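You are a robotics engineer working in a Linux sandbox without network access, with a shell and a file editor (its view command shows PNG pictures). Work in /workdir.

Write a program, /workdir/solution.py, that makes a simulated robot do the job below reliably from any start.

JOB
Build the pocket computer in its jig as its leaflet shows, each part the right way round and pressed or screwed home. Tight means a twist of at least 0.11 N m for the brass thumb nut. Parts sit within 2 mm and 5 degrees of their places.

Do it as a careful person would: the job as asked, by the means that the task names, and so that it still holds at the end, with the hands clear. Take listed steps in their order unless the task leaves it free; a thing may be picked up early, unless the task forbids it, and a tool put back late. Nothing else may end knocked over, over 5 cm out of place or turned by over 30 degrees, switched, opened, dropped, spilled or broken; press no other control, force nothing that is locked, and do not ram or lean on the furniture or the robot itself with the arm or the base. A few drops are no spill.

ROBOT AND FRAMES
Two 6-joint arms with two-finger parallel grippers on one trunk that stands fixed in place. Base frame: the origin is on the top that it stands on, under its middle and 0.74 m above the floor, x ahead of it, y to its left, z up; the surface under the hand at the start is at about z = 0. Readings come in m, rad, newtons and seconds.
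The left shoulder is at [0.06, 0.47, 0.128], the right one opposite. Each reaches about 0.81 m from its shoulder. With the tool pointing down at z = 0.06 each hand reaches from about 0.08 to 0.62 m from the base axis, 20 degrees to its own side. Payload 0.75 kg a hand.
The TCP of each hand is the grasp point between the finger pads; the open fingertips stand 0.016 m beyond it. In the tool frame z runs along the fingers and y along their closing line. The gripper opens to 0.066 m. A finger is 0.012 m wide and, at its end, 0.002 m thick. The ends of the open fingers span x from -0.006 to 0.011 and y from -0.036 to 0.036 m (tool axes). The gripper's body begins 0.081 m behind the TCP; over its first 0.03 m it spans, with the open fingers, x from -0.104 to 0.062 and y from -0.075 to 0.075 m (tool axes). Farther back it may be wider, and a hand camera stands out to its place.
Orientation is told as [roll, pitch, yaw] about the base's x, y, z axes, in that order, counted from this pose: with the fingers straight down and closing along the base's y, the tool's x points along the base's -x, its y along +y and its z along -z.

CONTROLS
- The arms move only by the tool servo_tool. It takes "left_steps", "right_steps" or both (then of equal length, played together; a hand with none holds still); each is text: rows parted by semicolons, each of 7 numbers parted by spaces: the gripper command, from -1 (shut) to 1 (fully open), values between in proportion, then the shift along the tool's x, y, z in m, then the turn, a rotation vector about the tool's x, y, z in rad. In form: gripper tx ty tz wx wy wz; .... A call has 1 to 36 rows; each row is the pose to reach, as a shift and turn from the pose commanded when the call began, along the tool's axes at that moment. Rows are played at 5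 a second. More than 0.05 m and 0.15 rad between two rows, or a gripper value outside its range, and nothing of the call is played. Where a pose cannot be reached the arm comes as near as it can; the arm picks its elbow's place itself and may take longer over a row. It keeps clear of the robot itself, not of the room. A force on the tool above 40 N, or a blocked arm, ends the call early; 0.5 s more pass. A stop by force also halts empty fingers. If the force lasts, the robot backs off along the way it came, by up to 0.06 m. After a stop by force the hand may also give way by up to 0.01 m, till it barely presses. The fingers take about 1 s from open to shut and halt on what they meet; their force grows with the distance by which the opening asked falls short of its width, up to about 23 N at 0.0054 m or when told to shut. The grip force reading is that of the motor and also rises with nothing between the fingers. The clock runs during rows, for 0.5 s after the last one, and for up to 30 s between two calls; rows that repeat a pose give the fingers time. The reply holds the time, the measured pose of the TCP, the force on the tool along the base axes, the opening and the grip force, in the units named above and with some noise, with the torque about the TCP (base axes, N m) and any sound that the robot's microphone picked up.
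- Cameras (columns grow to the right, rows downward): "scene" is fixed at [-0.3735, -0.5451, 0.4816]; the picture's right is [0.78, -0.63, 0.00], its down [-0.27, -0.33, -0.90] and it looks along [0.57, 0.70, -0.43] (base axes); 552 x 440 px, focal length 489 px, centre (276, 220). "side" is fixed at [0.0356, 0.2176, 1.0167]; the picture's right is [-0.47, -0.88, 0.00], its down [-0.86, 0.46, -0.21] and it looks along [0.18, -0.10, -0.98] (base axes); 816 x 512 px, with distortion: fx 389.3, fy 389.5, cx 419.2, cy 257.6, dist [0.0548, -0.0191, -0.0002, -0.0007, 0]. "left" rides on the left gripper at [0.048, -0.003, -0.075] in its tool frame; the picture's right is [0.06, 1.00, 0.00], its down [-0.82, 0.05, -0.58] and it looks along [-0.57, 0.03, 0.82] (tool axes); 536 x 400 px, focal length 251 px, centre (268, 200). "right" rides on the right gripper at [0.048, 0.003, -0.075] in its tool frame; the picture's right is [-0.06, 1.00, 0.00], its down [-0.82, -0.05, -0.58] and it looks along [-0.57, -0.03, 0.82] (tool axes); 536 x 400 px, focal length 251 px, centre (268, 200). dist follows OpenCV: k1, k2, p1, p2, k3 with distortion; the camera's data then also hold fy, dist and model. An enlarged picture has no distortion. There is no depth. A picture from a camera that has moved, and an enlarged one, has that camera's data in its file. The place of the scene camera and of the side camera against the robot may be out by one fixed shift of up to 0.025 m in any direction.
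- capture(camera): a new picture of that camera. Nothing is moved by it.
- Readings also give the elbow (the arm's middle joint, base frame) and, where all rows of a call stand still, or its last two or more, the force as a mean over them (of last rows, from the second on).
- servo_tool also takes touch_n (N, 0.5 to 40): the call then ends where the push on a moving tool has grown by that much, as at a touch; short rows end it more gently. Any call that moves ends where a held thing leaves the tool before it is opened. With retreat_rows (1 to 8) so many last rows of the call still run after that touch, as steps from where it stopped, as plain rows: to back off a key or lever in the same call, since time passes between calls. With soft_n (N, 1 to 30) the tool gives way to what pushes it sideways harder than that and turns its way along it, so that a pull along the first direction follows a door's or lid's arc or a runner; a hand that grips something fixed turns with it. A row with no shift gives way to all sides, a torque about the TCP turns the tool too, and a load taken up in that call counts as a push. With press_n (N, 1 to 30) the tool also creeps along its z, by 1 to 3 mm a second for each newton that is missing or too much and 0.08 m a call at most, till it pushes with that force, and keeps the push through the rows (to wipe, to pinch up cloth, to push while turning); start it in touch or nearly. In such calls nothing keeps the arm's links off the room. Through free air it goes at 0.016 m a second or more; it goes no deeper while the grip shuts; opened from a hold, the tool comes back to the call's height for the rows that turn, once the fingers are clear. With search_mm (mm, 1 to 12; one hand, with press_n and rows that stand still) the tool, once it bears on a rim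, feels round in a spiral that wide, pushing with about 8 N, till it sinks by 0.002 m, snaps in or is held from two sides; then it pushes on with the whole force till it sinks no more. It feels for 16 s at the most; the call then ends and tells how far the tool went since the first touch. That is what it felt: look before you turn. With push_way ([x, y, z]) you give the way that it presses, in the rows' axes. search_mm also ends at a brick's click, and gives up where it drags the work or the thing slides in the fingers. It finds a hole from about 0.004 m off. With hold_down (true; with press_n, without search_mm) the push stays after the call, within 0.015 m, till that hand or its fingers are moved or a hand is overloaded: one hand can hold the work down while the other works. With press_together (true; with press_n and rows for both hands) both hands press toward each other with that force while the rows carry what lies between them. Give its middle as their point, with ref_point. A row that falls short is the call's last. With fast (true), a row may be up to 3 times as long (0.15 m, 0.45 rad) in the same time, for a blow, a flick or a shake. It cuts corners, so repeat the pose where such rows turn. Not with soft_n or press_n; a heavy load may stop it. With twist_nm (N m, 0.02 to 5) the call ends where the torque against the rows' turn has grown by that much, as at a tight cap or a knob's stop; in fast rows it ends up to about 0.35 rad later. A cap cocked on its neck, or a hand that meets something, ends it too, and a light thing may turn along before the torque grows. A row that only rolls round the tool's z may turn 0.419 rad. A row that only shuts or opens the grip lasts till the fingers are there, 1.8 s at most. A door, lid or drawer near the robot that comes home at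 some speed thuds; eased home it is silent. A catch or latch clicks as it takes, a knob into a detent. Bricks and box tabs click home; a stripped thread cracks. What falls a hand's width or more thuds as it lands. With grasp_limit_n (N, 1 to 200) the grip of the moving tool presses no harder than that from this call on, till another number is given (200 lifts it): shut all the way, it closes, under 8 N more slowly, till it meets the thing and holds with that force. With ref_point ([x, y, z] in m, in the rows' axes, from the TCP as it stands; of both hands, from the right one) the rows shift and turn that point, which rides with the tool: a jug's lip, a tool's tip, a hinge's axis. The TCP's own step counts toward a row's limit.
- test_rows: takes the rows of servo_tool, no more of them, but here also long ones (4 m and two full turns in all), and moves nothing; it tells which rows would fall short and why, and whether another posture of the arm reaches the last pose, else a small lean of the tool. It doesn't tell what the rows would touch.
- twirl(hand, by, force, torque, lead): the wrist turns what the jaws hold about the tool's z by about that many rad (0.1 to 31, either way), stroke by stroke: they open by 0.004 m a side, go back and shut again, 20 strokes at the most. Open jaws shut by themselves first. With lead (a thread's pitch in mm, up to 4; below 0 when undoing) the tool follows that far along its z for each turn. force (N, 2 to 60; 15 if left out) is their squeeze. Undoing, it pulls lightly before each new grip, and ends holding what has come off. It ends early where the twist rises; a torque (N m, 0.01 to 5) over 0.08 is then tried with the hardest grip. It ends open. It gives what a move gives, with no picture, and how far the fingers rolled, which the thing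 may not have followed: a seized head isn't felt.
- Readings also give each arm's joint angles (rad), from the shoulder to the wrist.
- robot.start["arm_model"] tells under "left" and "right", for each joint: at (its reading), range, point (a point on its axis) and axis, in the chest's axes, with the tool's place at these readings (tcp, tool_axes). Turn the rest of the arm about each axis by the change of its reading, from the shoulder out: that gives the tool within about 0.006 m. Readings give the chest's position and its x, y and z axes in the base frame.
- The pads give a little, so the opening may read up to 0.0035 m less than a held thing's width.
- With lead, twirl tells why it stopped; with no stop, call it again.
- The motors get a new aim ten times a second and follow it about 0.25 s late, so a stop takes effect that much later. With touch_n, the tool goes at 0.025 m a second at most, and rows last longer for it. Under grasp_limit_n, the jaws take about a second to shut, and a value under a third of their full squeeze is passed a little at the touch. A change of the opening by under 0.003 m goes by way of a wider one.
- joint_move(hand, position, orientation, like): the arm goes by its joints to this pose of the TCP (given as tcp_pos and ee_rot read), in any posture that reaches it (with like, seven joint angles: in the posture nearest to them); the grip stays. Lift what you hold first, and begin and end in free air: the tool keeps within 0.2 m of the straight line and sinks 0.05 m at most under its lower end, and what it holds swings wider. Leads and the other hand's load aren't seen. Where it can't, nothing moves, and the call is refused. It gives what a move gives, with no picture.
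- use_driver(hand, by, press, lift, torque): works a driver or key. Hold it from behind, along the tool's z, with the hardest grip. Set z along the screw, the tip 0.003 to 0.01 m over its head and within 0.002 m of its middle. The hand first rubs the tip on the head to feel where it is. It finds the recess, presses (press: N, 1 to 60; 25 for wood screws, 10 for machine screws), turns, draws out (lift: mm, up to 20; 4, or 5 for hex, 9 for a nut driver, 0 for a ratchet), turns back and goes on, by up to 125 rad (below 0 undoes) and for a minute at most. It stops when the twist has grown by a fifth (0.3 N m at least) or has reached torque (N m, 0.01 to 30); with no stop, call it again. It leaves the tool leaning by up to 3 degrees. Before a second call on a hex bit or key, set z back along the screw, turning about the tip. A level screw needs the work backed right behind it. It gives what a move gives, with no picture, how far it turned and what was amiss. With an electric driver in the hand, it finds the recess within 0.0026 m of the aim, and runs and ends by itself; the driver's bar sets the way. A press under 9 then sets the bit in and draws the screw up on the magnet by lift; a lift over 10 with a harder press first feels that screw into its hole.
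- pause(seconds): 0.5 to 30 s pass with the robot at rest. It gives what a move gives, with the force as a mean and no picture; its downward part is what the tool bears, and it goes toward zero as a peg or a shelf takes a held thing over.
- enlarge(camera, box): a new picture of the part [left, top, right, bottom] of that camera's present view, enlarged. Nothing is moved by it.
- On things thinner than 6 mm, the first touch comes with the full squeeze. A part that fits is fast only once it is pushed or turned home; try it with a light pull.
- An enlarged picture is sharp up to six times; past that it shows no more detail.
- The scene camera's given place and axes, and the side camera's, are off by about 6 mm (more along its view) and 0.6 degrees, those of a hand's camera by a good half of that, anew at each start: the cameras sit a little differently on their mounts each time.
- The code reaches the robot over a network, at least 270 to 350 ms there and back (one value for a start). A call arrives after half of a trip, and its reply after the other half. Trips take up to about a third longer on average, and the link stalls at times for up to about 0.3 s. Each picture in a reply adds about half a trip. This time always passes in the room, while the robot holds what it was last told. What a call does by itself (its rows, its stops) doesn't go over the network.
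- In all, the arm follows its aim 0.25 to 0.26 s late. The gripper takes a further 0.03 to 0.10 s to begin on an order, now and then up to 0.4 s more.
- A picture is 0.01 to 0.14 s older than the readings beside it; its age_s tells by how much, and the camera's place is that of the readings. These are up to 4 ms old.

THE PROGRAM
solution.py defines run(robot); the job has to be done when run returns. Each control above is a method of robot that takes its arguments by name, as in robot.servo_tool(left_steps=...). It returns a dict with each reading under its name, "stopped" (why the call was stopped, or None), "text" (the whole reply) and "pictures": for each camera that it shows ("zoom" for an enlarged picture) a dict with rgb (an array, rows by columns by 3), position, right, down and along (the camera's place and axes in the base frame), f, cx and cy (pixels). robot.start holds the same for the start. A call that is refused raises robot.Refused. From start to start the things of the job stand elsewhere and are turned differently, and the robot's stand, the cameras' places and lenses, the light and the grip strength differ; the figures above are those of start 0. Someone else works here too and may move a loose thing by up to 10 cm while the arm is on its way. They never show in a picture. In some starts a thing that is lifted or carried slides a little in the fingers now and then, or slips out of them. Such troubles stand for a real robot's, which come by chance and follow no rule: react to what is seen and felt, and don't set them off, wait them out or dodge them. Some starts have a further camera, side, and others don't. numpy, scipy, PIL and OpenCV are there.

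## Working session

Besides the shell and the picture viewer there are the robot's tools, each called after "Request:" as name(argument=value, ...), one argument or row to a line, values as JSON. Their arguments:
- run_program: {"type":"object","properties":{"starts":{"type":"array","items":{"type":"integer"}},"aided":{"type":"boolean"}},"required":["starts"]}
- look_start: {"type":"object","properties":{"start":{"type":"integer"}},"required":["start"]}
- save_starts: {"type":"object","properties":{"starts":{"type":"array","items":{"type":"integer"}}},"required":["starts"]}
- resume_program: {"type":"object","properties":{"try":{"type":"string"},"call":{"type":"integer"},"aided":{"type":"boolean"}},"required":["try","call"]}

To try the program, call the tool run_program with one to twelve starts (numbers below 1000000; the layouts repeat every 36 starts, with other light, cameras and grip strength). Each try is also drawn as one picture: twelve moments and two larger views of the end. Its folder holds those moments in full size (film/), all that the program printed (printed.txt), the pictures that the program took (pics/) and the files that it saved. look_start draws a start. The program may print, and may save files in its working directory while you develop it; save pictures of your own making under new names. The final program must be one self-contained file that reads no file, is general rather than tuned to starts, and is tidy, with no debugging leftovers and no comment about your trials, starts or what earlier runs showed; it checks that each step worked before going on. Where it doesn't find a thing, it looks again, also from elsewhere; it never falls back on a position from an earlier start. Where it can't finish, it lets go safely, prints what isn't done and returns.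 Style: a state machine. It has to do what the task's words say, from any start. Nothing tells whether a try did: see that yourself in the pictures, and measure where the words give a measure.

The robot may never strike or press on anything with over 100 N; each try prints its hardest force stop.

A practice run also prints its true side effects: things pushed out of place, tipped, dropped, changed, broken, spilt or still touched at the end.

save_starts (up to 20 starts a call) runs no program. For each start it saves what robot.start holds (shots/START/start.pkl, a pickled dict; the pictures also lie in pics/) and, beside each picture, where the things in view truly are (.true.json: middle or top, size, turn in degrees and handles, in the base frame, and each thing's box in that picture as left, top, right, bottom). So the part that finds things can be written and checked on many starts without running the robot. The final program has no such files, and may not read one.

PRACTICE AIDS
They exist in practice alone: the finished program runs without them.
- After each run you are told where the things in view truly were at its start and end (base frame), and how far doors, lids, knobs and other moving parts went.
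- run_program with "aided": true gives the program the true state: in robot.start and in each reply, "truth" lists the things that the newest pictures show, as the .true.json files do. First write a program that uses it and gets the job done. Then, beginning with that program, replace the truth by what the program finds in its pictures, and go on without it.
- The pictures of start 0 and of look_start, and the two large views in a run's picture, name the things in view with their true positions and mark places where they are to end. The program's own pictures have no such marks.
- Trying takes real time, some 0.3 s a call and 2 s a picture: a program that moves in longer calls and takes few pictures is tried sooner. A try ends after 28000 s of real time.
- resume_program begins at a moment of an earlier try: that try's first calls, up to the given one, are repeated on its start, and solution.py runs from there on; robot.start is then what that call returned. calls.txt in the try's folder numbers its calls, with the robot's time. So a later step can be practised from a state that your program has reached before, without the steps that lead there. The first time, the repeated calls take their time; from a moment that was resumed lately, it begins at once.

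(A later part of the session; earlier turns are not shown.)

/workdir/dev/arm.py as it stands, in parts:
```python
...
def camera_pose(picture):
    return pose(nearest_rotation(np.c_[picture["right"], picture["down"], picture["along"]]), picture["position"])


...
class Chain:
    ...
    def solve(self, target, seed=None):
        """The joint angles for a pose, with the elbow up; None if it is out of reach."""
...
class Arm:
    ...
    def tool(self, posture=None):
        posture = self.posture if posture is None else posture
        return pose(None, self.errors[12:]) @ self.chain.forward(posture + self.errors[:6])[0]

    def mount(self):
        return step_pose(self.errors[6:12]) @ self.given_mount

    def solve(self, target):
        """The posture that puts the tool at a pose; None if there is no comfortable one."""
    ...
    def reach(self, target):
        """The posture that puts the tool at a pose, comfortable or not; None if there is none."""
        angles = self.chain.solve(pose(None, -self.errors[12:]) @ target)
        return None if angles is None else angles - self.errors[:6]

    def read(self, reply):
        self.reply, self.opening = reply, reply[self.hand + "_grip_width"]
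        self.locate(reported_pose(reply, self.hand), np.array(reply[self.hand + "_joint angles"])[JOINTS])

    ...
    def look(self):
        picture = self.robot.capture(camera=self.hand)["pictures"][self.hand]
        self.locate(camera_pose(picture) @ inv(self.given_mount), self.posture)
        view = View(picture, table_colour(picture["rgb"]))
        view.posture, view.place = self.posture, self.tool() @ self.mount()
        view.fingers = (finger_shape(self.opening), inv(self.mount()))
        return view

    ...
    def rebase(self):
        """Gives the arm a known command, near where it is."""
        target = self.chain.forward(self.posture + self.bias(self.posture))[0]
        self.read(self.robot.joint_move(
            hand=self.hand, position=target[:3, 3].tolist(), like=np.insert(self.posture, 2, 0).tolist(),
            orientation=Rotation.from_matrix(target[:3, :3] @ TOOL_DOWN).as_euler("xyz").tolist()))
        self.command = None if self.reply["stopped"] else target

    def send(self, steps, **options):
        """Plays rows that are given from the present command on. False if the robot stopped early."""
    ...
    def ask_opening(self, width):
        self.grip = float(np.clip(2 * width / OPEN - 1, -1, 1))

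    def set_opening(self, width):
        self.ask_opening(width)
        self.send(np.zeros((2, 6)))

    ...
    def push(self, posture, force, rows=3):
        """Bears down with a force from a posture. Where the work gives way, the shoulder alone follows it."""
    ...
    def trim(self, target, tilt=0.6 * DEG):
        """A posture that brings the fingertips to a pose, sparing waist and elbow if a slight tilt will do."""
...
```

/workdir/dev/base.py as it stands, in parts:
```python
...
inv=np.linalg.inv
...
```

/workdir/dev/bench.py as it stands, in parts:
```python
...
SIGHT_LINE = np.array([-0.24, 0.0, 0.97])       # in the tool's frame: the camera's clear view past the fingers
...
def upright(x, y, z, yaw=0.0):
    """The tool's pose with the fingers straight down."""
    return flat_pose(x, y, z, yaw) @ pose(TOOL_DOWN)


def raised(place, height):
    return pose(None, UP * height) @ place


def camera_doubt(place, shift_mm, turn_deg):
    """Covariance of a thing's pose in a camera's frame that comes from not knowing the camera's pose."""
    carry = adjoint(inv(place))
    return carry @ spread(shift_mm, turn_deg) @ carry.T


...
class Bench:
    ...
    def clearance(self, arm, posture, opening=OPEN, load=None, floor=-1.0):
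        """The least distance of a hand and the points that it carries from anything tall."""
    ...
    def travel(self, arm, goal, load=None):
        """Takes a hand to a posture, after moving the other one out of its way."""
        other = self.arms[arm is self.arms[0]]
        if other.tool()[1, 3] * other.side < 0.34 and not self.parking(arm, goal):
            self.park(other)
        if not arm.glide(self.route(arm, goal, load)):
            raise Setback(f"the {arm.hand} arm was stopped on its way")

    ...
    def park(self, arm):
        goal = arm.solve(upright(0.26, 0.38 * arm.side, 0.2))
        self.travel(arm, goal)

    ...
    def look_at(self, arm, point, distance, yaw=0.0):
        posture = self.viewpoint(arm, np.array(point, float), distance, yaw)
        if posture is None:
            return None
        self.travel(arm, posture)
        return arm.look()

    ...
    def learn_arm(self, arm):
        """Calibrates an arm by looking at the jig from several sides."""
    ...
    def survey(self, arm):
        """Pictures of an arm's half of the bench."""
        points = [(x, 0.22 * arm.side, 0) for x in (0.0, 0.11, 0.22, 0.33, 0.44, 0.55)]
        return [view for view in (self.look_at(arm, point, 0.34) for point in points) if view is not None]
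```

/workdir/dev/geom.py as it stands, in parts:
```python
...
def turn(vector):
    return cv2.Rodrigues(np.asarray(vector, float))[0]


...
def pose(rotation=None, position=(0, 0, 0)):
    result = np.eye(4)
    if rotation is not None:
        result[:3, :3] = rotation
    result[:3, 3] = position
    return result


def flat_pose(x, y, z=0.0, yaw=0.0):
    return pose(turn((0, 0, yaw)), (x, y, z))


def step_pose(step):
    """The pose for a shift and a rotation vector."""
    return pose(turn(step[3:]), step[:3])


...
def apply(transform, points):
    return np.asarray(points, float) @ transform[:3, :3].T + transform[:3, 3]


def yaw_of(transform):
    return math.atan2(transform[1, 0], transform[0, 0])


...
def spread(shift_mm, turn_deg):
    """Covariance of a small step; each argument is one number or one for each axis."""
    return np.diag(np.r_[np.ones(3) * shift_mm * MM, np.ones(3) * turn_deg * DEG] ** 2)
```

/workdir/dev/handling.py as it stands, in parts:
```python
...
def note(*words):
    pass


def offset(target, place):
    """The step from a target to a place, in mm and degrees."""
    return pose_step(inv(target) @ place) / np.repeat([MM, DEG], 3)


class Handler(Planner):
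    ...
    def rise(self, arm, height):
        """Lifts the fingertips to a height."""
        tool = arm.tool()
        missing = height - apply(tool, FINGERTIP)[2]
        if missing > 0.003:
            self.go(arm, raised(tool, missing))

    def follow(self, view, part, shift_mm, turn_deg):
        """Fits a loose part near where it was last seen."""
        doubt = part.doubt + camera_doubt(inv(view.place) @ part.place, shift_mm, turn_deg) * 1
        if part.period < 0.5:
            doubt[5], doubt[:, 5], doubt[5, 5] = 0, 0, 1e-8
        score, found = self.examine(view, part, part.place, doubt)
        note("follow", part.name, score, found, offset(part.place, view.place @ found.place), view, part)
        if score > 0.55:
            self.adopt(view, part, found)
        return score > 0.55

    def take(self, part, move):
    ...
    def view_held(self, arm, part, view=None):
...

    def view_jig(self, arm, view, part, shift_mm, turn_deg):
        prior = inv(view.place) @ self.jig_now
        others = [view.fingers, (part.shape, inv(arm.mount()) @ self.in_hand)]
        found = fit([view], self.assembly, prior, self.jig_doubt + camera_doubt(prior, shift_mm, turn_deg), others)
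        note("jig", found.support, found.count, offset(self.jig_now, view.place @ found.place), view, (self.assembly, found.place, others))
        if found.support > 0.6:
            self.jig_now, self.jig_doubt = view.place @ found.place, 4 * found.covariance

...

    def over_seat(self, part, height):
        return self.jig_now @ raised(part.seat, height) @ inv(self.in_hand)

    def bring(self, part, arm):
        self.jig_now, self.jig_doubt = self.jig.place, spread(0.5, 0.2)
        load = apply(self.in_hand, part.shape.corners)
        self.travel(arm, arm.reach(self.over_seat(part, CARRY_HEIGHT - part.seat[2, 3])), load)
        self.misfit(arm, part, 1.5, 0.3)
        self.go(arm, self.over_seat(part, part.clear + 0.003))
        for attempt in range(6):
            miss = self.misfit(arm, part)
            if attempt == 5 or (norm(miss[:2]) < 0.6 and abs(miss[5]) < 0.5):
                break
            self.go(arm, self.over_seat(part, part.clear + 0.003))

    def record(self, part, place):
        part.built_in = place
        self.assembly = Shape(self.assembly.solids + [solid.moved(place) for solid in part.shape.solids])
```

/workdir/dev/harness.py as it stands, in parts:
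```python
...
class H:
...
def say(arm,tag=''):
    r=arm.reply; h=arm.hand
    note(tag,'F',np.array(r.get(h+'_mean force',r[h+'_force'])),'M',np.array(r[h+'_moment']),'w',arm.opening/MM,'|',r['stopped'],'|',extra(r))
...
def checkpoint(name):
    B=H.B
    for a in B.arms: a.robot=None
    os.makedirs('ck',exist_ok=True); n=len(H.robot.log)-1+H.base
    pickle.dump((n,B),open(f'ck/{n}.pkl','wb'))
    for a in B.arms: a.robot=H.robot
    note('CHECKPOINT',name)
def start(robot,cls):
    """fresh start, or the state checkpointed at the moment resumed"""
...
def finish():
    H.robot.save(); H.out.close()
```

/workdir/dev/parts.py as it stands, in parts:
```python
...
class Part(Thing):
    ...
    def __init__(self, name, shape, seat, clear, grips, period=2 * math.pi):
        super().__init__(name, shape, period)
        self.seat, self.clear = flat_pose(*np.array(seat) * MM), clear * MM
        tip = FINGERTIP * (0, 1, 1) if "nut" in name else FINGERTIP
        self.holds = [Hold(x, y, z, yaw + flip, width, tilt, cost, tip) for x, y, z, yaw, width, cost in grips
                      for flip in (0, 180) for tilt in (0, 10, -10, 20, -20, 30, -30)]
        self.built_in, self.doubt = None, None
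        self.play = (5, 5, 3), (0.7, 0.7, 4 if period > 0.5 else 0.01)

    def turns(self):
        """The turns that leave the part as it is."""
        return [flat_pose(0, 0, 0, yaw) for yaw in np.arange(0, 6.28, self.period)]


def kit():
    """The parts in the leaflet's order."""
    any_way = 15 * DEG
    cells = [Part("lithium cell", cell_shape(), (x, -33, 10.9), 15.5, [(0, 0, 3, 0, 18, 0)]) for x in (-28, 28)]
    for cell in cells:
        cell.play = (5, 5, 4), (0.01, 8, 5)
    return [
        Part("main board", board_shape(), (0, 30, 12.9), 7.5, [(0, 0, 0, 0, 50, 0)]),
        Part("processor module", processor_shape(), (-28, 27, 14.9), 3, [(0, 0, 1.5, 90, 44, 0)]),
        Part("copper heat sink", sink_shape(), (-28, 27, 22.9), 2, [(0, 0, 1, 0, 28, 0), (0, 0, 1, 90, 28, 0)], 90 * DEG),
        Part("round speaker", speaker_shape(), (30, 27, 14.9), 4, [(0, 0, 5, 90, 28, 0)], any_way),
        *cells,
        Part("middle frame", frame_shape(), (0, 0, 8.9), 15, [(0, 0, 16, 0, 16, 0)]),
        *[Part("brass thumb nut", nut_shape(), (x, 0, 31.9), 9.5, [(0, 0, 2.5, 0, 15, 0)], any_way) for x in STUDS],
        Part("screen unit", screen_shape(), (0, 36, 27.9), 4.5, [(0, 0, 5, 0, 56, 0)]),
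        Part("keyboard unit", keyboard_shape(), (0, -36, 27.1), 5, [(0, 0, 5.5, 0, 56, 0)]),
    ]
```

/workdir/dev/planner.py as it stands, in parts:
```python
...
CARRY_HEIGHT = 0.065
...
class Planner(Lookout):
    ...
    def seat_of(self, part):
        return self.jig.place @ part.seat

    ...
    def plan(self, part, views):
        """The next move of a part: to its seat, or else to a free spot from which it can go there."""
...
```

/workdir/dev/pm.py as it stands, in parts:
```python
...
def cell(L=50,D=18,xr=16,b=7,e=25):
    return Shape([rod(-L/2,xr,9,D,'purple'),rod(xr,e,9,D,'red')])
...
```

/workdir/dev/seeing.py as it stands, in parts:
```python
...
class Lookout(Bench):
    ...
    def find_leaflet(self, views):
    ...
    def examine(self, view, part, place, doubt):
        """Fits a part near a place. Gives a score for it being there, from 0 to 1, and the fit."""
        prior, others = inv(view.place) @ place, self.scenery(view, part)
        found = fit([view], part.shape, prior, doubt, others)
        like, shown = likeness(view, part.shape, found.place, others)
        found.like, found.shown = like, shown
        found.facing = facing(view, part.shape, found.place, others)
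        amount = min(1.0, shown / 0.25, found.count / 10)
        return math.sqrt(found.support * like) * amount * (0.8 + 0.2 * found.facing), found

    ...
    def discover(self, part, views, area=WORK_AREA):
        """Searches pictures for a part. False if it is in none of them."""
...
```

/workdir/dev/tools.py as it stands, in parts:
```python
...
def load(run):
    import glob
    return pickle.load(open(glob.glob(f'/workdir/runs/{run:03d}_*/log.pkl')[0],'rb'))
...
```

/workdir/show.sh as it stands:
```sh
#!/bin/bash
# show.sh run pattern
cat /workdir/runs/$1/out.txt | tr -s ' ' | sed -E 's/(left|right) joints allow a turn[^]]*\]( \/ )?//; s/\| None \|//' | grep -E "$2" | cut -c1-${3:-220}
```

```bash
cd /workdir
python3 - <<'E'
s=open('dev/parts.py').read()
s=s.replace('''    def turns(self):''','''    def narrowed(self, doubt):
        """A covariance without the turn that cannot be seen on a round part."""
        doubt = doubt.copy()
        if self.spin is not None:
            doubt[self.spin], doubt[:, self.spin], doubt[self.spin, self.spin] = 0, 0, 1e-10
        return doubt

    def turns(self):''')
s=s.replace('''        self.play = (5, 5, 3), (0.7, 0.7, 4 if period > 0.5 else 0.01)
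''','''        self.play = (5, 5, 3), (0.7, 0.7, 4 if period > 0.5 else 0.01)
        self.spin = 5 if period < 0.5 else None
''')
s=s.replace("        cell.play = (5, 5, 4), (0.01, 8, 5)","        cell.play, cell.spin = ((5, 5, 4), (0.01, 8, 5)), 3")
s=s.replace("(-28, 27, 22.9), 2,","(-28, 27, 21.7), 3,")
open('dev/parts.py','w').write(s)
s=open('dev/seeing.py').read()
s=s.replace("found = fit([view], part.shape, prior, doubt, others)","found = fit([view], part.shape, prior, part.narrowed(doubt), others)")
open('dev/seeing.py','w').write(s)
s=open('dev/handling.py').read()
s=s.replace('''        if part.period < 0.5:
            doubt[5], doubt[:, 5], doubt[5, 5] = 0, 0, 1e-8
''','')
a=s.index('    def view_jig'); b=s.index('    def over_seat')
s=s[:a]+'''    def view_jig(self, view, others, shift_mm, turn_deg):
        prior = inv(view.place) @ self.jig_expected
        found = fit([view], self.assembly, prior, camera_doubt(prior, shift_mm, turn_deg), others)
        note("jig", found.support, found.count, offset(self.jig_expected, view.place @ found.place), view, (self.assembly, found.place, others))
        self.jig_now = view.place @ found.place if found.support > 0.6 else self.jig_expected

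    def misfit(self, arm, part, shift_mm=0.4, turn_deg=0.15):
        """Looks at a held part and the jig. Gives the part's offset from its seat."""
        view = self.view_held(arm, part)
        self.view_jig(view, [view.fingers, (part.shape, inv(arm.mount()) @ self.in_hand)], shift_mm, turn_deg)
        miss = offset(self.jig_now @ part.seat, arm.tool() @ self.in_hand)
        note("misfit", miss, arm.opening / MM)
        return miss

    def rehearse(self, arm, part, hold):
        self.jig_expected = self.jig.place
        arm.ask_opening(OPEN)
        self.travel(arm, arm.reach(raised(self.seat_of(part) @ hold.tool, CARRY_HEIGHT - part.seat[2, 3])))
        view = arm.look()
        self.view_jig(view, [view.fingers], 1.2, 0.4)
        self.jig_expected = self.jig_now

'''+s[b:]
s=s.replace('''        self.jig_now, self.jig_doubt = self.jig.place, spread(0.5, 0.2)
''','''        self.jig_now = self.jig_expected
''').replace("self.misfit(arm, part, 1.5, 0.3)","self.misfit(arm, part)")
open('dev/handling.py','w').write(s)
E
cat > solution.py <<'E'
import sys; sys.path.insert(0,'/workdir/dev')
from harness import *
def run(robot):
    B,fresh=start(robot,Handler); R=H.robot
    def at(p,a): return offset(B.jig_now@p.seat,a.tool()@B.in_hand)
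    def truth(p):
        T=R.log[-1][2].get('truth') or []
        if isinstance(T,dict): T=T.get('things',T)
        note('truth',[(t['centre'],t['yaw'],t['tilt']) for t in T if t['name']==p.name and t['centre'][2]>.02])
    def nutview(p,a):
        v=a.look(); prior=inv(v.place)@B.jig_now
        f=fit([v],p.shape,prior@raised(p.seat,.003),spread((.7,.7,3),(1,1,.01)),[v.fingers,(B.assembly,prior)])
        note('nut',f,offset(prior@p.seat,f.place),v,(p.shape,f.place,[v.fingers,(B.assembly,prior)])); truth(p)
    def roll(a,to,step=.4,**o):
        c=a.chain.solve(a.command,a.posture)[5]; n=int(abs(to-c)/step)+1
        keep=a.command@step_pose((0,0,0,0,0,(to-c)*B.sg))
        a.send([(0,0,0,0,0,(to-c)*B.sg*min(k+1,n)/n) for k in range(n+2)],**o)
        if not a.reply['stopped']: a.command=keep
        say(a,f'roll to {to:.3f} lag {1e3*(to-a.posture[5]):.0f}')
    def limit(a,n):
        c=a.command; a.grip=-1; a.send(np.zeros((2,6)),grasp_limit_n=n); a.command=c; note('grip',a.opening/MM,a.reply[a.hand+'_grasp_force'])
    try:
        if fresh:
            V=[]
            for a in B.arms: a.rebase()
            for a in B.arms: B.learn_arm(a); V.append(B.survey(a))
            B.find_leaflet(V[0][2:]+V[1][2:]); V=V[0]+V[1]
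            for p in sorted(B.parts,key=lambda p:-p.pattern.radius): B.discover(p,V)
            B.V=V
        for p in B.parts[6:]:
            if p.built_in is not None: continue
            checkpoint(p.name)
            for k in range(3):
                m=B.plan(p,B.V); a=m.arm; note('plan',a.hand,m.hold.tilt,m.cost)
                B.rehearse(a,p,m.hold)
                try: B.take(p,m); break
                except Setback as e:
                    note('SETBACK',e); a.ask_opening(OPEN); B.rise(a,.07); c=p.place[:3,3]*(1,1,0); p.place=None
                    B.V=B.V+[B.look_at(a,c,.3)]; note(B.discover(p,B.V[-1:]))
            note('in hand',offset(inv(m.hold.tool),B.in_hand))
            B.bring(p,a); say(a,'hover')
            B.m=m; checkpoint('hover '+p.name)
            def line(d=(0,0)): return a.trim(B.jig_now@flat_pose(d[0]*MM,d[1]*MM)@raised(p.seat,at(p,a)[2]*MM)@inv(B.in_hand))
            def lower():
                for k in range(12):
                    h=at(p,a)[2]; a.push(line(),4); say(a,f'lower {at(p,a)}')
                    if h-at(p,a)[2]<.5: break
                B.misfit(a,p); truth(p)
            lower()
            checkpoint('down '+p.name)
            if 'nut' in p.name:
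                B.sg=np.sign(a.chain.axes[5]@a.chain.tool[:3,2]); note('sg',B.sg)
                q=line(); a.push(q,2); first=p is B.parts[7]
                for k in range(6):
                    a.set_opening(.023); nutview(p,a); roll(a,-2.6*B.sg)
                    a.push(np.r_[a.trim(B.jig_now@raised(p.seat,.006)@flat_pose(0,0,0,yaw_of(inv(B.jig_now)@a.tool())-math.pi)@pose(TOOL_DOWN,(0,0,.016)))[:5],a.posture[5]],0); say(a,'centre')
                    limit(a,5 if first else 10)
                    for t in (-1.3,0,1.3,2.6): roll(a,t*B.sg)
                a.set_opening(.023); nutview(p,a); roll(a,-2.*B.sg); limit(a,200)
                for t in (.02,.04,.06,.08,.1,.15,.2,.3,.5)+((1,2) if not first else ()): roll(a,(t-2)*B.sg)
                a.set_opening(.023); nutview(p,a)
            else:
                if 'unit' in p.name:
                    for d in ((0,-1.5),(0,1.5),(1.5,0),(-1.5,0),(0,-3),(0,3),(3,0),(-3,0),(0,0)):
                        a.push(line(d),3); say(a,f'probe {d} {at(p,a)}')
                    B.misfit(a,p); truth(p)
                for f in (8,)+((15,22,30) if 'unit' in p.name else ()):
                    a.push(line(),f); say(a,f'press {f} {at(p,a)}')
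                B.misfit(a,p); truth(p)
                a.push(line(),0); say(a,f'relax {at(p,a)}')
                a.set_opening(m.hold.width+.005); say(a,f'open {at(p,a)}')
            B.rise(a,apply(a.tool(),FINGERTIP)[2]+.012); a.ask_opening(OPEN); B.rise(a,.075)
            v=a.look(); prior=inv(v.place)@B.jig_now; truth(p)
            j=fit([v],B.assembly,prior,camera_doubt(prior,1,.3),[v.fingers,(p.shape,prior@p.seat)])
            f=fit([v],p.shape,j.place@p.seat,p.narrowed(spread(1.5,2)),[v.fingers,(B.assembly,j.place)])
            note('seated',j.support,f,offset(j.place@p.seat,f.place),v,(p.shape,f.place,[v.fingers,(B.assembly,j.place)]))
            B.record(p,inv(j.place)@f.place)
        a=B.arms[1]
        for yaw in (0,90):
            rot=turn((0.9,0,0))@upright(0,0,0,yaw*DEG)[:3,:3]; q=a.solve(pose(rot,B.jig.place[:3,3]+(0,0,.03)-rot@(a.mount()[:3,3]+SIGHT_LINE*.2)))
            if q is not None and B.clearance(a,q,floor=.0)>.01: B.travel(a,q); a.look()
        sp=robot.start['pictures']['scene'] if fresh else None
        if sp:
            B.park(a); x=inv(camera_pose(sp))@np.r_[B.jig.place[:2,3],.025,1]; u=x[:2]/x[2]*sp['f']+(sp['cx'],sp['cy'])
            R.enlarge(camera='scene',box=[int(u[0]-55),int(u[1]-40),int(u[0]+55),int(u[1]+40)])
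    except Exception: note(traceback.format_exc())
    finally: finish()
E
```

```text
(no output)
```

Request:
run_program(
  starts=[1,13],
  aided=true,
)

```text
start 1: the program ran to its end; ended at 246 s after 123 calls; force stops 0; side effects: pc nut is still touched; picture: runs/013_start1/film.png
truly, at the start (base frame, m): main board middle [0.186, -0.184, 0.005], turned -106.0 degrees; round speaker middle [-0.007, -0.1, 0.006], turned 32.0 degrees; middle frame middle [0.207, 0.267, 0.012], turned -87.0 degrees; processor module middle [-0.004, -0.191, 0.004], turned 65.0 degrees; copper heat sink middle [0.272, -0.199, 0.005], turned -78.0 degrees; lithium cell middle [0.473, 0.243, 0.009], turned 81.0 degrees; lithium cell middle [0.034, 0.116, 0.009], turned -16.0 degrees; brass thumb nut middle [0.088, -0.24, 0.006], turned -28.0 degrees; brass thumb nut middle [0.255, -0.143, 0.006], turned 117.0 degrees; screen unit middle [0.373, 0.201, 0.006], turned -90.0 degrees; keyboard unit middle [0.268, -0.347, 0.006], turned -166.0 degrees; back shell middle [0.245, 0.0, 0.023], turned -90.0 degrees; pocket computer leaflet middle [0.567, -0.011, 0.133], turned -88.0 degrees; red banana plug middle [0.175, -0.438, 0.006], turned -1.0 degrees; yellow banana plug middle [0.241, -0.458, 0.006], turned -1.0 degrees; black banana plug middle [0.305, -0.483, 0.006], turned -1.0 degrees
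truly, at the end (base frame, m): main board middle [0.186, -0.184, 0.005], turned -106.0 degrees; round speaker middle [-0.007, -0.1, 0.006], turned 32.0 degrees; middle frame middle [0.245, 0.0, 0.021], turned -89.0 degrees; processor module middle [-0.004, -0.191, 0.004], turned 65.0 degrees; copper heat sink middle [0.272, -0.199, 0.005], turned -78.0 degrees; lithium cell middle [0.473, 0.243, 0.009], turned 81.0 degrees; lithium cell middle [0.034, 0.116, 0.009], turned -16.0 degrees; brass thumb nut middle [0.088, -0.24, 0.006], turned -28.0 degrees; brass thumb nut middle [0.245, 0.062, 0.042], turned 22.0 degrees; screen unit middle [0.373, 0.201, 0.006], turned -90.0 degrees; keyboard unit middle [0.268, -0.347, 0.006], turned -166.0 degrees; back shell middle [0.245, 0.0, 0.023], turned -90.0 degrees; scorched board middle [0.25, 0.605, 0.008], turned -97.0 degrees; pocket computer leaflet middle [0.567, -0.011, 0.133], turned -88.0 degrees; new board middle [0.03, 0.615, 0.008], turned -86.0 degrees; dock leaflet middle [0.449, 0.745, 0.133], turned -90.0 degrees

start 13: the program ran to its end; ended at 775 s after 418 calls; force stops 1, the hardest at 40 N; side effects: none; picture: runs/013_start13/film.png
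truly, at the start (base frame, m): main board middle [0.208, -0.177, 0.005], turned -98.0 degrees; round speaker middle [0.11, -0.201, 0.006], turned -8.0 degrees; middle frame middle [0.198, 0.27, 0.012], turned -16.0 degrees; processor module middle [0.331, -0.349, 0.004], turned 152.0 degrees; copper heat sink middle [0.074, -0.283, 0.005], turned -37.0 degrees; lithium cell middle [0.418, -0.054, 0.009], turned -128.0 degrees; lithium cell middle [0.419, 0.326, 0.009], turned -73.0 degrees; brass thumb nut middle [0.184, -0.262, 0.006], turned 175.0 degrees; brass thumb nut middle [0.305, -0.126, 0.006], turned 33.0 degrees; screen unit middle [0.365, 0.201, 0.006], turned 102.0 degrees; keyboard unit middle [0.389, -0.22, 0.006], turned -103.0 degrees; back shell middle [0.245, 0.0, 0.023], turned -90.0 degrees; pocket computer leaflet middle [0.566, -0.006, 0.133], turned -88.0 degrees; yellow banana plug middle [0.241, -0.458, 0.006], turned -1.0 degrees; red banana plug middle [0.175, -0.438, 0.006], turned -1.0 degrees; black banana plug middle [0.305, -0.483, 0.006], turned -1.0 degrees
truly, at the end (base frame, m): main board middle [0.208, -0.177, 0.005], turned -98.0 degrees; round speaker middle [0.11, -0.201, 0.006], turned -8.0 degrees; middle frame middle [0.22, -0.033, 0.023], turned -61.0 degrees; processor module middle [0.331, -0.349, 0.004], turned 152.0 degrees; copper heat sink middle [0.074, -0.283, 0.005], turned -37.0 degrees; lithium cell middle [0.418, -0.054, 0.009], turned -128.0 degrees; lithium cell middle [0.419, 0.326, 0.009], turned -73.0 degrees; brass thumb nut middle [0.189, 0.021, 0.04], turned -99.0 degrees; brass thumb nut middle [0.243, -0.075, 0.044], turned 1.0 degrees; screen unit middle [0.286, -0.002, 0.033], turned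 -86.0 degrees; keyboard unit middle [0.209, -0.001, 0.048], turned -89.0 degrees; yellow banana plug middle [0.241, -0.458, 0.006], turned -1.0 degrees; red banana plug middle [0.175, -0.438, 0.006], turned -1.0 degrees; black banana plug middle [0.305, -0.483, 0.006], turned -1.0 degrees; scorched board middle [0.25, 0.605, 0.008], turned -97.0 degrees; green banana plug middle [0.274, -0.628, 0.006], turned -1.0 degrees
```

```bash
cd /workdir; for s in 1 13; do ./show.sh 013_start$s 'lower|truth|roll|grip|centre|sg|nut \[|Error|Setb|line [0-9]' 330 | sed -E 's/ F \[([^]]*)\] M \[([^]]*)\]/ F \1 M \2/' | cut -c1-170 | head -75; echo; done
```

```text
#73 lower [ 0.44 -1.88 12.62 -0.26 -0.25 -0.09] F -0.71 1.78 1.08 M -0.07 -0.08 -0.11 w 15.10   
#74 lower [-0.01 -0.27 9.86 0.1 0.03 0.1 ] F -0.17 0.99 2.02 M  0.06 0.09 -0.13 w 15.10   
#75 lower [-1.25 -0.63 4.68 -0.06 0.66 -0.02] F -3.09 8.61 -0.05 M -0.19 0.02 0.02 w 15.10   
#76 lower [-0.84 -0. 1.48 -0.01 0.66 -0.02] F -1.56 3.34 2.8  M  0.01 0.16 -0.09 w 15.10   
#77 lower [ 0.59 -0.07 0.64 0.05 0.43 -0.02] F -0.33 1.47 3.96 M -0.06 0.16 -0.04 w 15.10   
#78 lower [ 0.73 -0.12 0.34 -0.19 0.37 -0.14] F -3.71 7.39 4.2  M -0.14 -0.3 0.14 w 15.10   
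#79 truth [([0.246, -0.001, 0.021], -90.0, 0)] 
#81 truth [([0.246, -0.001, 0.021], -90.0, 0)] 
#86 truth [([0.246, -0.001, 0.021], -90.0, 0)] 
#113 lower [ 0.91 -0.1 6.6 0.16 -0.43 -0.09] F 0.44 1.24 2.92 M -0.07 0.1 0.03 w 12.80   
#114 lower [ 0.8 -0.56 2.77 0.01 -0.71 0.2 ] F 0.5 2.26 5.31 M -0.18 0.01 -0.13 w 12.80   
#115 lower [ 0.73 -0.53 2.75 0.11 -0.77 0.03] F  -3.59 -11.94 4.69 M 0.12 0.14 0.11 w 12.80   
#116 truth [([0.245, 0.062, 0.042], 22.0, 0)] 
#116 sg 1.00 
#119 nut [s0.83 n58 l0.00 v0.00 f0.0] [-0.13 -0.39 4.81 0.03 -0.36 0. ] o036
#119 truth [([0.245, 0.062, 0.042], 22.0, 0)] 
#120 roll to -2.600 lag -4470 F -1. 0.9 0.1 M -0.01 -0.06 -1.18 w 35.70 | stopped in row 5 (right hand): the arm was blocked; the commanded pose is now the measured one |
#122 centre F  -5.27 -16.41 -2.94 M -0.11 -0.04 0.03 w 22.90 | stopped in row 5 (right hand): the held thing left the tool; the commanded pose is now the measured one | s
#123 grip 13.40 6.60 
 File "solution.py", line 58, in run
 for t in (-1.3,0,1.3,2.6): roll(a,t*B.sg)
 File "solution.py", line 15, in roll
 File "/workdir/dev/arm.py", line 57, in solve
TypeError: 'NoneType' object is not subscriptable

#90 lower [-0.17 -1.04 13.18 0.07 -0.29 -0.01] F -0.26 0.71 1.4  M -0.13 -0.14 -0.05 w 15.20  stops so far: 1, the hardest at 40 N 
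#91 lower [-0.18 -0.2 11.93 0.29 -0.22 -0.13] F -0.33 0.72 2.14 M 0.09 0.13 0.03 w 15.20  stops so far: 1, the hardest at 40 N 
#92 lower [ 0.09 -0.11 10.64 0.29 -0.17 -0.07] F -0.73 0.54 2.01 M 0.07 0.11 0.01 w 15.20  stops so far: 1, the hardest at 40 N 
#93 lower [-0.39 -0.58 7.67 0.17 0.1 0.09] F -1.11 2.27 0.53 M -0.01 0. -0.1  w 15.20  stops so far: 1, the hardest at 40 N 
#94 lower [-0.29 0.16 6.92 0.39 0.17 -0.02] F 0.01 0.18 2.45 M 0.09 0.13 0.  w 15.20  stops so far: 1, the hardest at 40 N 
#95 lower [-0.68 -0.6 2.95 0.26 0.45 -0.03] F -3.11 6.24 -0.01 M -0.18 -0.06 -0.01 w 15.20  stops so far: 1, the hardest at 40 N 
#96 lower [-0.74 -0.5 1.27 0.26 0.56 -0.04] F -2.23 4.77 1.65 M -0.1 0.05 -0.03 w 15.20  stops so far: 1, the hardest at 40 N 
#97 lower [-0.44 -0.21 0.58 0.26 0.56 -0.04] F -2.55 5.63 1.86 M -0.03 0.14 0.05 w 15.20  stops so far: 1, the hardest at 40 N 
#98 lower [-0.34 -0.21 0.48 0.26 0.56 -0.04] F -2.34 5.51 2.88 M -0.08 0.03 -0.03 w 15.20  stops so far: 1, the hardest at 40 N 
#99 truth [([0.246, 0.001, 0.021], -90.0, 0)] 
#101 truth [] 
#106 truth [([0.246, 0.001, 0.021], -90.0, 0)] 
#133 lower [ 1.46 -0.64 7.29 -0.27 -0.19 -0.03] F 1.93 5.24 1.89 M -0.07 0.07 0.01 w 13.60  stops so far: 1, the hardest at 40 N 
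#134 lower [ 1.11 -0.31 2.56 -0.22 -0.01 -0.04] F 2.32 5.25 2.76 M -0.07 0.09 0.05 w 13.60  stops so far: 1, the hardest at 40 N 
#135 lower [ 1.11 -0.26 0.45 -0.1 -0.01 -0.06] F  0.36 -0.06 5.03 M -0.1 0.07 0.07 w 13.60  stops so far: 1, the hardest at 40 N 
#136 lower [ 1.07 -0.26 0.43 -0.1 0.1 -0.06] F -1.4 -4.66 6.1  M -0.19 0.09 0.05 w 13.60  stops so far: 1, the hardest at 40 N 
#137 truth [([0.245, 0.062, 0.042], 85.0, 0)] 
#137 sg 1.00 
#140 nut [s0.73 n56 l0.00 v0.00 f0.0] [ 0.05 -0.26 4.86 0.04 -0.08 0. ] o042
#140 truth [([0.245, 0.063, 0.042], 85.0, 0)] 
#141 roll to -2.600 lag -2 F -1.03 -0.97 1.25 M -0.2 -0.05 -0.11 w 22.60  stops so far: 1, the hardest at 40 N 
#142 centre F -1.76 -4.96 -0.65 M -0.02 0. 0.01 w 22.60  stops so far: 1, the hardest at 40 N 
#143 grip 14.30 6.10 
#144 roll to -1.300 lag 10 F -2.3 -6.83 1.28 M -0.08 0.05 0.13 w 13.60  stops so far: 1, the hardest at 40 N 
#145 roll to 0.000 lag 12 F -3.58 -8.69 0.97 M -0.21 0.03 0.11 w 13.60  stops so far: 1, the hardest at 40 N 
#146 roll to 1.300 lag 13 F -1.81 -4.53 0.53 M  0.11 -0.03 0.13 w 13.60  stops so far: 1, the hardest at 40 N 
#147 roll to 2.600 lag 12 F -0.9 -1.85 0.86 M  0.07 -0.07 0.14 w 13.60  stops so far: 1, the hardest at 40 N 
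#149 nut [s0.84 n49 l0.00 v0.00 f0.0] [ 0.02 0.6 3.81 -0.22 -0.24 -0. ] o043
#149 truth [([0.245, 0.063, 0.042], 170.0, 0)] 
#150 roll to -2.600 lag -4 F 1.3 4.11 0.48 M  0.07 0.01 -0.12 w 22.60  stops so far: 1, the hardest at 40 N 
#151 centre F -0.23 -0.74 1.  M  0. -0.07 0.04 w 22.60  stops so far: 1, the hardest at 40 N 
#152 grip 14.30 6.30 
#153 roll to -1.300 lag 15 F -2.38 -7.04 -0.2  M  0.2 -0.01 0.13 w 14.30  stops so far: 1, the hardest at 40 N 
#154 roll to 0.000 lag 14 F -3.03 -9.41 -0.16 M  0.18 -0.12 0.09 w 14.30  stops so far: 1, the hardest at 40 N 
#155 roll to 1.300 lag 10 F 0.97 2.67 1.99 M -0.17 -0.03 0.11 w 13.60  stops so far: 1, the hardest at 40 N 
#156 roll to 2.600 lag 11 F -2.16 -8.08 0.34 M -0.07 -0.02 0.1  w 13.60  stops so far: 1, the hardest at 40 N 
#158 nut [s0.80 n51 l0.00 v0.00 f0.0] [ 0.22 -0.48 3.68 0.18 0.08 0. ] o044
#158 truth [([0.245, 0.062, 0.041], -100.0, 0)] 
#159 roll to -2.600 lag 2 F 1.35 5.25 0.6  M  0. -0.11 -0.13 w 22.60  stops so far: 1, the hardest at 40 N 
#160 centre F -3. -9.07 -0.62 M -0.08 0.09 0.  w 22.60  stops so far: 1, the hardest at 40 N 
#161 grip 14.30 5.80 
#162 roll to -1.300 lag 14 F -0.86 -3.43 0.33 M 0.02 0.04 0.14 w 14.30  stops so far: 1, the hardest at 40 N 
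#163 roll to 0.000 lag 9 F -0.3 -3.56 0.25 M 0.07 0.07 0.13 w 14.30  stops so far: 1, the hardest at 40 N 
#164 roll to 1.300 lag 11 F -0.18 0.07 -0.11 M -0.09 -0.02 0.08 w 13.30  stops so far: 1, the hardest at 40 N 
#165 roll to 2.600 lag 14 F  2.17 6.26 -0.22 M -0.06 -0.04 0.16 w 13.30  stops so far: 1, the hardest at 40 N 
#167 nut [s0.81 n54 l0.00 v0.00 f0.0] [ 0.32 -0.17 3.84 0.07 0.18 0. ] o045
#167 truth [([0.245, 0.062, 0.04], -8.0, 0)] 
#168 roll to -2.600 lag -2 F 0.82 2.58 0.43 M -0.07 0.05 -0.13 w 23.20  stops so far: 1, the hardest at 40 N 
#169 centre F -0.62 -2.37 -0.36 M 0.08 0.03 0.02 w 23.20  stops so far: 1, the hardest at 40 N 
#170 grip 14.60 3.50 
#171 roll to -1.300 lag 6 F 1.58 4.51 0.99 M -0.07 -0.04 0.11 w 13.60  stops so far: 1, the hardest at 40 N 
#172 roll to 0.000 lag 13 F -0.71 -2.79 -0.01 M 0.11 0. 0.11 w 13.60  stops so far: 1, the hardest at 40 N 
#173 roll to 1.300 lag 18 F -2.51 -8.48 0.11 M  0.12 -0.15 0.15 w 13.60  stops so far: 1, the hardest at 40 N 
#174 roll to 2.600 lag 14 F 3.53 9.51 1.58 M -0.11 -0.11 0.13 w 13.60  stops so far: 1, the hardest at 40 N 
#176 nut [s0.83 n53 l0.00 v0.00 f0.0] [ 0.13 -0. 2.61 0. 0.07 -0. ] o046
#176 truth [([0.245, 0.062, 0.04], 81.0, 0)] 
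#177 roll to -2.600 lag -2 F 1.66 4.69 2.11 M -0.05 0.05 -0.13 w 22.60  stops so far: 1, the hardest at 40 N 
#178 centre F 1.84 5.38 0.48 M  0.06 -0.11 0.04 w 22.60  stops so far: 1, the hardest at 40 N 
#179 grip 14.30 6.70 
#180 roll to -1.300 lag 12 F -1.23 -3.87 0.18 M  0.12 -0.06 0.14 w 14.30  stops so far: 1, the hardest at 40 N 
#181 roll to 0.000 lag 14 F -0.95 -3.45 0.09 M  0.2 -0.13 0.11 w 14.30  stops so far: 1, the hardest at 40 N 
#182 roll to 1.300 lag 17 F -1.85 -6.03 0.2  M  0.13 -0.14 0.12 w 13.60  stops so far: 1, the hardest at 40 N 
#183 roll to 2.600 lag 18 F -2.15 -6.78 0.41 M  0.17 -0.06 0.17 w 13.60  stops so far: 1, the hardest at 40 N 
#185 nut [s0.81 n54 l0.00 v0.00 f0.0] [ 0.31 -0.49 2.5 0.19 0.28 0. ] o047
#185 truth [([0.244, 0.062, 0.039], 171.0, 0)] 
#186 roll to -2.600 lag 0 F -0.25 -0.94 0.63 M -0.06 0.06 -0.12 w 23.60  stops so far: 1, the hardest at 40 N 
#187 centre F  -4.58 -14.87 -0.93 M  0.05 -0.07 0.01 w 23.60  stops so far: 1, the hardest at 40 N 
#188 grip 14.30 3.80 
#189 roll to -1.300 lag 16 F -1.75 -7.65 -0.87 M  0.06 -0.09 0.15 w 13.30  stops so far: 1, the hardest at 40 N 
#190 roll to 0.000 lag 18 F -2.73 -8.06 0.25 M  0.07 -0.12 0.13 w 13.30  stops so far: 1, the hardest at 40 N 
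#191 roll to 1.300 lag 10 F -1.15 -3.17 0.93 M 0.11 0.04 0.12 w 13.30  stops so far: 1, the hardest at 40 N 
#192 roll to 2.600 lag 9 F  3.76 10.96 2.53 M -0.11 -0.07 0.13 w 13.30  stops so far: 1, the hardest at 40 N 
#194 nut [s0.80 n51 l0.00 v0.00 f0.0] [-0.06 0.04 1.57 0.04 -0.05 0. ] o048
#194 truth [([0.245, 0.062, 0.039], -99.0, 0)] 
#195 roll to -2.000 lag -2 F 2.43 7.05 1.41 M  0.06 0.02 -0.13 w 23.20  stops so far: 1, the hardest at 40 N 
```

```bash
cd /workdir && ./show.sh 013_start13 'truth|roll|grip|nut \[|Error|Setb|line [0-9]' 330 | sed -E 's/ F \[([^]]*)\] M \[([^]]*)\]/ F \1 M \2/; s/stops so far.*//' | awk -F'[# ]' '$2>=195 && $2<335' | grep -vE 'roll to (-1.300|0.000|1.300|-2.600)' | cut -c1-150; python3 - <<'E'
import pickle
L=pickle.load(open('runs/013_start13/log.pkl','rb'))
for i,(n,k,r) in enumerate(L):
    if r.get('stopped'): print(i,n,r['stopped'],r['left_tcp_pos'],r['right_tcp_pos'],r['left_force'],r['right_force'])
    if r.get('heard'): print(i,r['heard'])
L=pickle.load(open('runs/013_start1/log.pkl','rb'))
for i in (117,118,120,121,122):
    n,k,r=L[i]; print(i,n,k.get('right_steps','')[:260]); print(r['right_joint angles'],r['right_grip_width'],r['right_tcp_pos'],r['stopped'],r['time_s'])
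E
./show.sh 013_start13 '^#(5[2-9]|6[0-9]|7[0-2]) ' 150
```

```text
#195 roll to -2.000 lag -2 F 2.43 7.05 1.41 M  0.06 0.02 -0.13 w 23.20  
#196 grip 13.00 33.10 
#197 roll to -1.980 lag 14 F  4.65 13.4 4.08 M -0.22 0.11 0.14 w 13.00  
#198 roll to -1.960 lag 16 F -0.25 -1.14 0.06 M  0.1 -0.16 0.09 w 13.00  
#199 roll to -1.940 lag 11 F 1.8 5.72 1.61 M -0.17 0.07 0.08 w 13.00  
#200 roll to -1.920 lag 12 F 2.21 6.79 1.75 M -0.17 0.1 0.09 w 13.00  
#201 roll to -1.900 lag 11 F -0.17 -0.29 0.43 M 0.01 0.04 0.11 w 13.00  
#202 roll to -1.850 lag 12 F  1.44 3.81 -0.37 M 0. 0.09 0.13 w 13.00  
#203 roll to -1.800 lag 15 F 1.33 3.35 0.07 M -0.01 0.08 0.12 w 13.00  
#204 roll to -1.700 lag 12 F -2.74 -8.95 -0.14 M  0.21 -0.17 0.13 w 13.00  
#205 roll to -1.500 lag 12 F  -4.01 -12.77 -0.06 M  0.17 -0.15 0.11 w 13.00  
#207 nut [s0.68 n53 l0.00 v0.00 f0.0] [ 0.34 -0.85 2.91 0.44 0.04 -0. ] o049
#207 truth [([0.245, 0.062, 0.039], -128.0, 0)] 
#210 truth [([0.245, 0.062, 0.039], -128.0, 0)] 
#238 truth [([0.245, 0.062, 0.039], -128.0, 0), ([0.245, -0.048, 0.042], -63.0, 0)] 
#241 nut [s0.78 n58 l0.00 v0.00 f0.0] [ 0.1 0.05 5.3 -0.02 -0.11 -0. ] o067
#241 truth [([0.245, 0.063, 0.039], -128.0, 0), ([0.245, -0.047, 0.042], -65.0, 0)] 
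#244 grip 0.00 15.50 
#248 roll to 2.600 lag 13 F -2.57 -5.86 -0.37 M 0.04 0.05 0.1  w 0.00  
#250 nut [s0.06 n49 l0.00 v0.00 f0.0] [-0.11 -0.14 1.97 0.05 -0.04 0. ] o068
#250 truth [([0.218, 0.048, 0.04], -116.0, 1), ([0.242, -0.059, 0.043], -20.0, 1)] 
#253 grip 0.30 0.10 
#257 roll to 2.600 lag 17 F -0.55 -2.6 1.17 M  0.06 -0.08 0.12 w 0.30  
#259 nut [s0.02 n55 l0.00 v0.00 f0.0] [-0.04 -0.15 3.08 0.06 -0.01 -0. ] o069
#259 truth [([0.206, 0.045, 0.04], -115.0, 1), ([0.231, -0.062, 0.043], 136.0, 1)] 
#262 grip 0.00 1.90 
#266 roll to 2.600 lag 16 F -0.56 -1.89 0.53 M  0.07 -0.11 0.09 w 0.00  
#268 nut [s0.00 n51 l0.00 v0.00 f0.0] [-0.02 0.01 2.84 -0. -0.01 0. ] o070
#268 truth [([0.191, 0.025, 0.04], -100.0, 2), ([0.243, -0.072, 0.043], 126.0, 2)] 
#271 grip 0.00 5.20 
#275 roll to 2.600 lag 9 F -0.71 -2.08 -0.38 M -0.04 0.07 0.09 w 0.00  
#277 nut [s0.00 n52 l0.00 v0.00 f0.0] [-0.06 -0.02 2.44 0.01 -0.02 0. ] o071
#277 truth [([0.191, 0.025, 0.04], -100.0, 2), ([0.243, -0.072, 0.043], 95.0, 2)] 
#280 grip 0.00 6.40 
#284 roll to 2.600 lag 19 F 1.26 3.2 0.66 M  0.03 -0.08 0.15 w 0.00  
#286 nut [s0.00 n51 l0.00 v0.00 f0.0] [-0.02 0.02 2.82 -0.01 -0.01 0. ] o072
#286 truth [([0.191, 0.025, 0.04], -100.0, 2), ([0.243, -0.072, 0.043], 74.0, 2)] 
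#289 grip 0.00 6.50 
#293 roll to 2.600 lag 8 F 1.02 2.09 0.04 M 0.01 0.03 0.07 w 0.00  
#295 nut [s0.00 n51 l0.00 v0.00 f0.0] [-0.02 -0.01 2.78 0. -0.01 0. ] o073
#295 truth [([0.191, 0.025, 0.04], -100.0, 2), ([0.243, -0.072, 0.043], 28.0, 2)] 
#296 roll to -2.000 lag -3 F -0.46 0.9 -0.11 M  0.06 0.02 -0.13 w 22.90  
#297 grip 0.00 25.70 
#298 roll to -1.980 lag 7 F 0.28 0.73 0.57 M -0.06 0.08 0.09 w 0.00  
#299 roll to -1.960 lag 14 F -2.13 -5.08 -0.02 M  0.05 -0.08 0.12 w 0.00  
#300 roll to -1.940 lag 16 F 0.3 1.83 0.05 M  0.05 -0.11 0.12 w 0.00  
#301 roll to -1.920 lag 13 F 2.18 5.61 0.54 M -0.06 0.08 0.09 w 0.00  
#302 roll to -1.900 lag 21 F -1.36 -1.75 -0.51 M  0.07 -0.09 0.16 w 0.00  
#303 roll to -1.850 lag 16 F  0.58 2.2 -0.61 M -0.03 0. 0.1  w 0.00  
#304 roll to -1.800 lag 13 F -1.4 -3.99 -0.28 M -0.07 0.05 0.13 w 0.00  
#305 roll to -1.700 lag 17 F -1.58 -3.29 -0.45 M  0.07 -0.04 0.11 w 0.00  
#306 roll to -1.500 lag 14 F -1.02 -2.1 -0.45 M  0.05 -0.05 0.11 w 0.00  
#307 roll to -1.000 lag 17 F 0.87 2.92 0.48 M -0.1 0.01 0.1  w 0.00  
#310 nut [s0.06 n54 l0.00 v0.00 f0.0] [ 0.21 -0.43 0.09 0.2 0.1 -0. ] o074
#310 truth [([0.191, 0.025, 0.04], -100.0, 2), ([0.243, -0.072, 0.043], -1.0, 2)] 
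#313 truth [([0.191, 0.025, 0.04], -100.0, 2), ([0.243, -0.072, 0.043], -1.0, 2)] 
66 servo_tool stopped in row 4 (left hand): the force on the tool passed its limit at 40 N (the readings are from after the stop); the commanded pose is now the measured one [0.2007, 0.2632, 0.0398] [0.2692, -0.3792, 0.2015] [0.9, -1.8, 0.5] [-0.1, 0.9, 0.5]
117 servo_tool -1.000000 -0.000935 0.000238 0.000199 0.002047 0.011926 -0.003221;-1.000000 -0.001991 0.000418 0.000405 0.003986 0.023865 -0.006193;-1.000000 -0.003166 0.000543 0.000618 0.005809 0.035814 -0.008914;-1.000000 -0.003166 0.000543 0.000618 0.005809 0.035814 -0.008
[1.241, 0.829, 0.0, 0.864, -0.049, 1.445, 2.751] 0.0128 [0.2504, 0.0569, 0.0506] None 236.4
118 servo_tool -0.303030 0.000000 0.000000 0.000000 0.000000 0.000000 0.000000;-0.303030 0.000000 0.000000 0.000000 0.000000 0.000000 0.000000
[1.241, 0.827, 0.0, 0.888, -0.045, 1.428, 2.751] 0.0229 [0.249, 0.0542, 0.0443] None 237.8
120 servo_tool -0.303030 0.000000 0.000000 0.000000 0.000000 0.000000 -0.381885;-0.303030 0.000000 0.000000 0.000000 0.000000 0.000000 -0.763770;-0.303030 0.000000 0.000000 0.000000 0.000000 0.000000 -1.145655;-0.303030 0.000000 0.000000 0.000000 0.000000 0.000000 -1.527540;
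[1.222, 0.829, 0.0, 0.887, -0.023, 1.464, 1.869] 0.0357 [0.2528, 0.0457, 0.0439] stopped in row 5 (right hand): the arm was blocked; the commanded pose is now the measured one 240.2
121 joint_move 
[1.22, 0.829, 0.0, 0.887, -0.019, 1.464, 1.895] 0.0342 [0.2528, 0.046, 0.0439] None 241.2
122 servo_tool -0.303030 0.003730 0.002843 -0.003685 -0.008410 -0.009956 -0.011543;-0.303030 0.007458 0.005466 -0.007390 -0.016896 -0.019879 -0.022589;-0.303030 0.011181 0.007867 -0.011112 -0.025456 -0.029754 -0.033137;-0.303030 0.011181 0.007867 -0.011112 -0.025456 -0.02975
[1.248, 0.864, 0.0, 0.782, -0.056, 1.524, 1.871] 0.0229 [0.2486, 0.0578, 0.056] stopped in row 5 (right hand): the held thing left the tool; the commanded pose is now the measured one 243.2
#52 CHECKPOINT middle frame 
#52 plan left 0 0.00 
#55 jig 0.99 486 [-0.62 0.42 -0.28 -0.16 -0.2 0.02] o001
#57 follow middle frame 0.93 [s0.99 n538 l0.88 v0.52 f1.0] [-4.13 -5.26 0.64 -0.32 0.13 -1.32] o002
#59 follow middle frame 0.10 [s0.08 n497 l0.39 v0.44 f-1.0] [ 0.26 -1.35 0.13 -0.28 -0.09 -0.1 ] o003
#61 follow middle frame 0.06 [s0.03 n539 l0.34 v0.35 f-1.0] [ 0. -0.09 -0.02 -0.01 -0. -0.01] o004
#61 take miss [-2.19 -2.18 -7.7 0.75 -0.62 -0.39] 
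#63 follow middle frame 0.06 [s0.03 n544 l0.34 v0.35 f-1.0] [-0.04 -0. -0.02 -0.01 -0.03 0. ] o005
#63 take miss [-2.5 -2.41 -7.52 0.77 -0.75 -0.23] 
#65 follow middle frame 0.06 [s0.03 n544 l0.33 v0.33 f-1.0] [-0.07 0.03 -0.07 0. 0.05 0. ] o006
#65 take miss [-3.03 -2.79 -7.33 0.82 -0.88 -0. ] 
#66 SETBACK the left arm could not move as planned 
#70 True 
#70 plan left 0 0.00 
#72 jig 0.98 488 [-0.72 0.32 -0.31 -0.22 -0.22 0.05] o007
```

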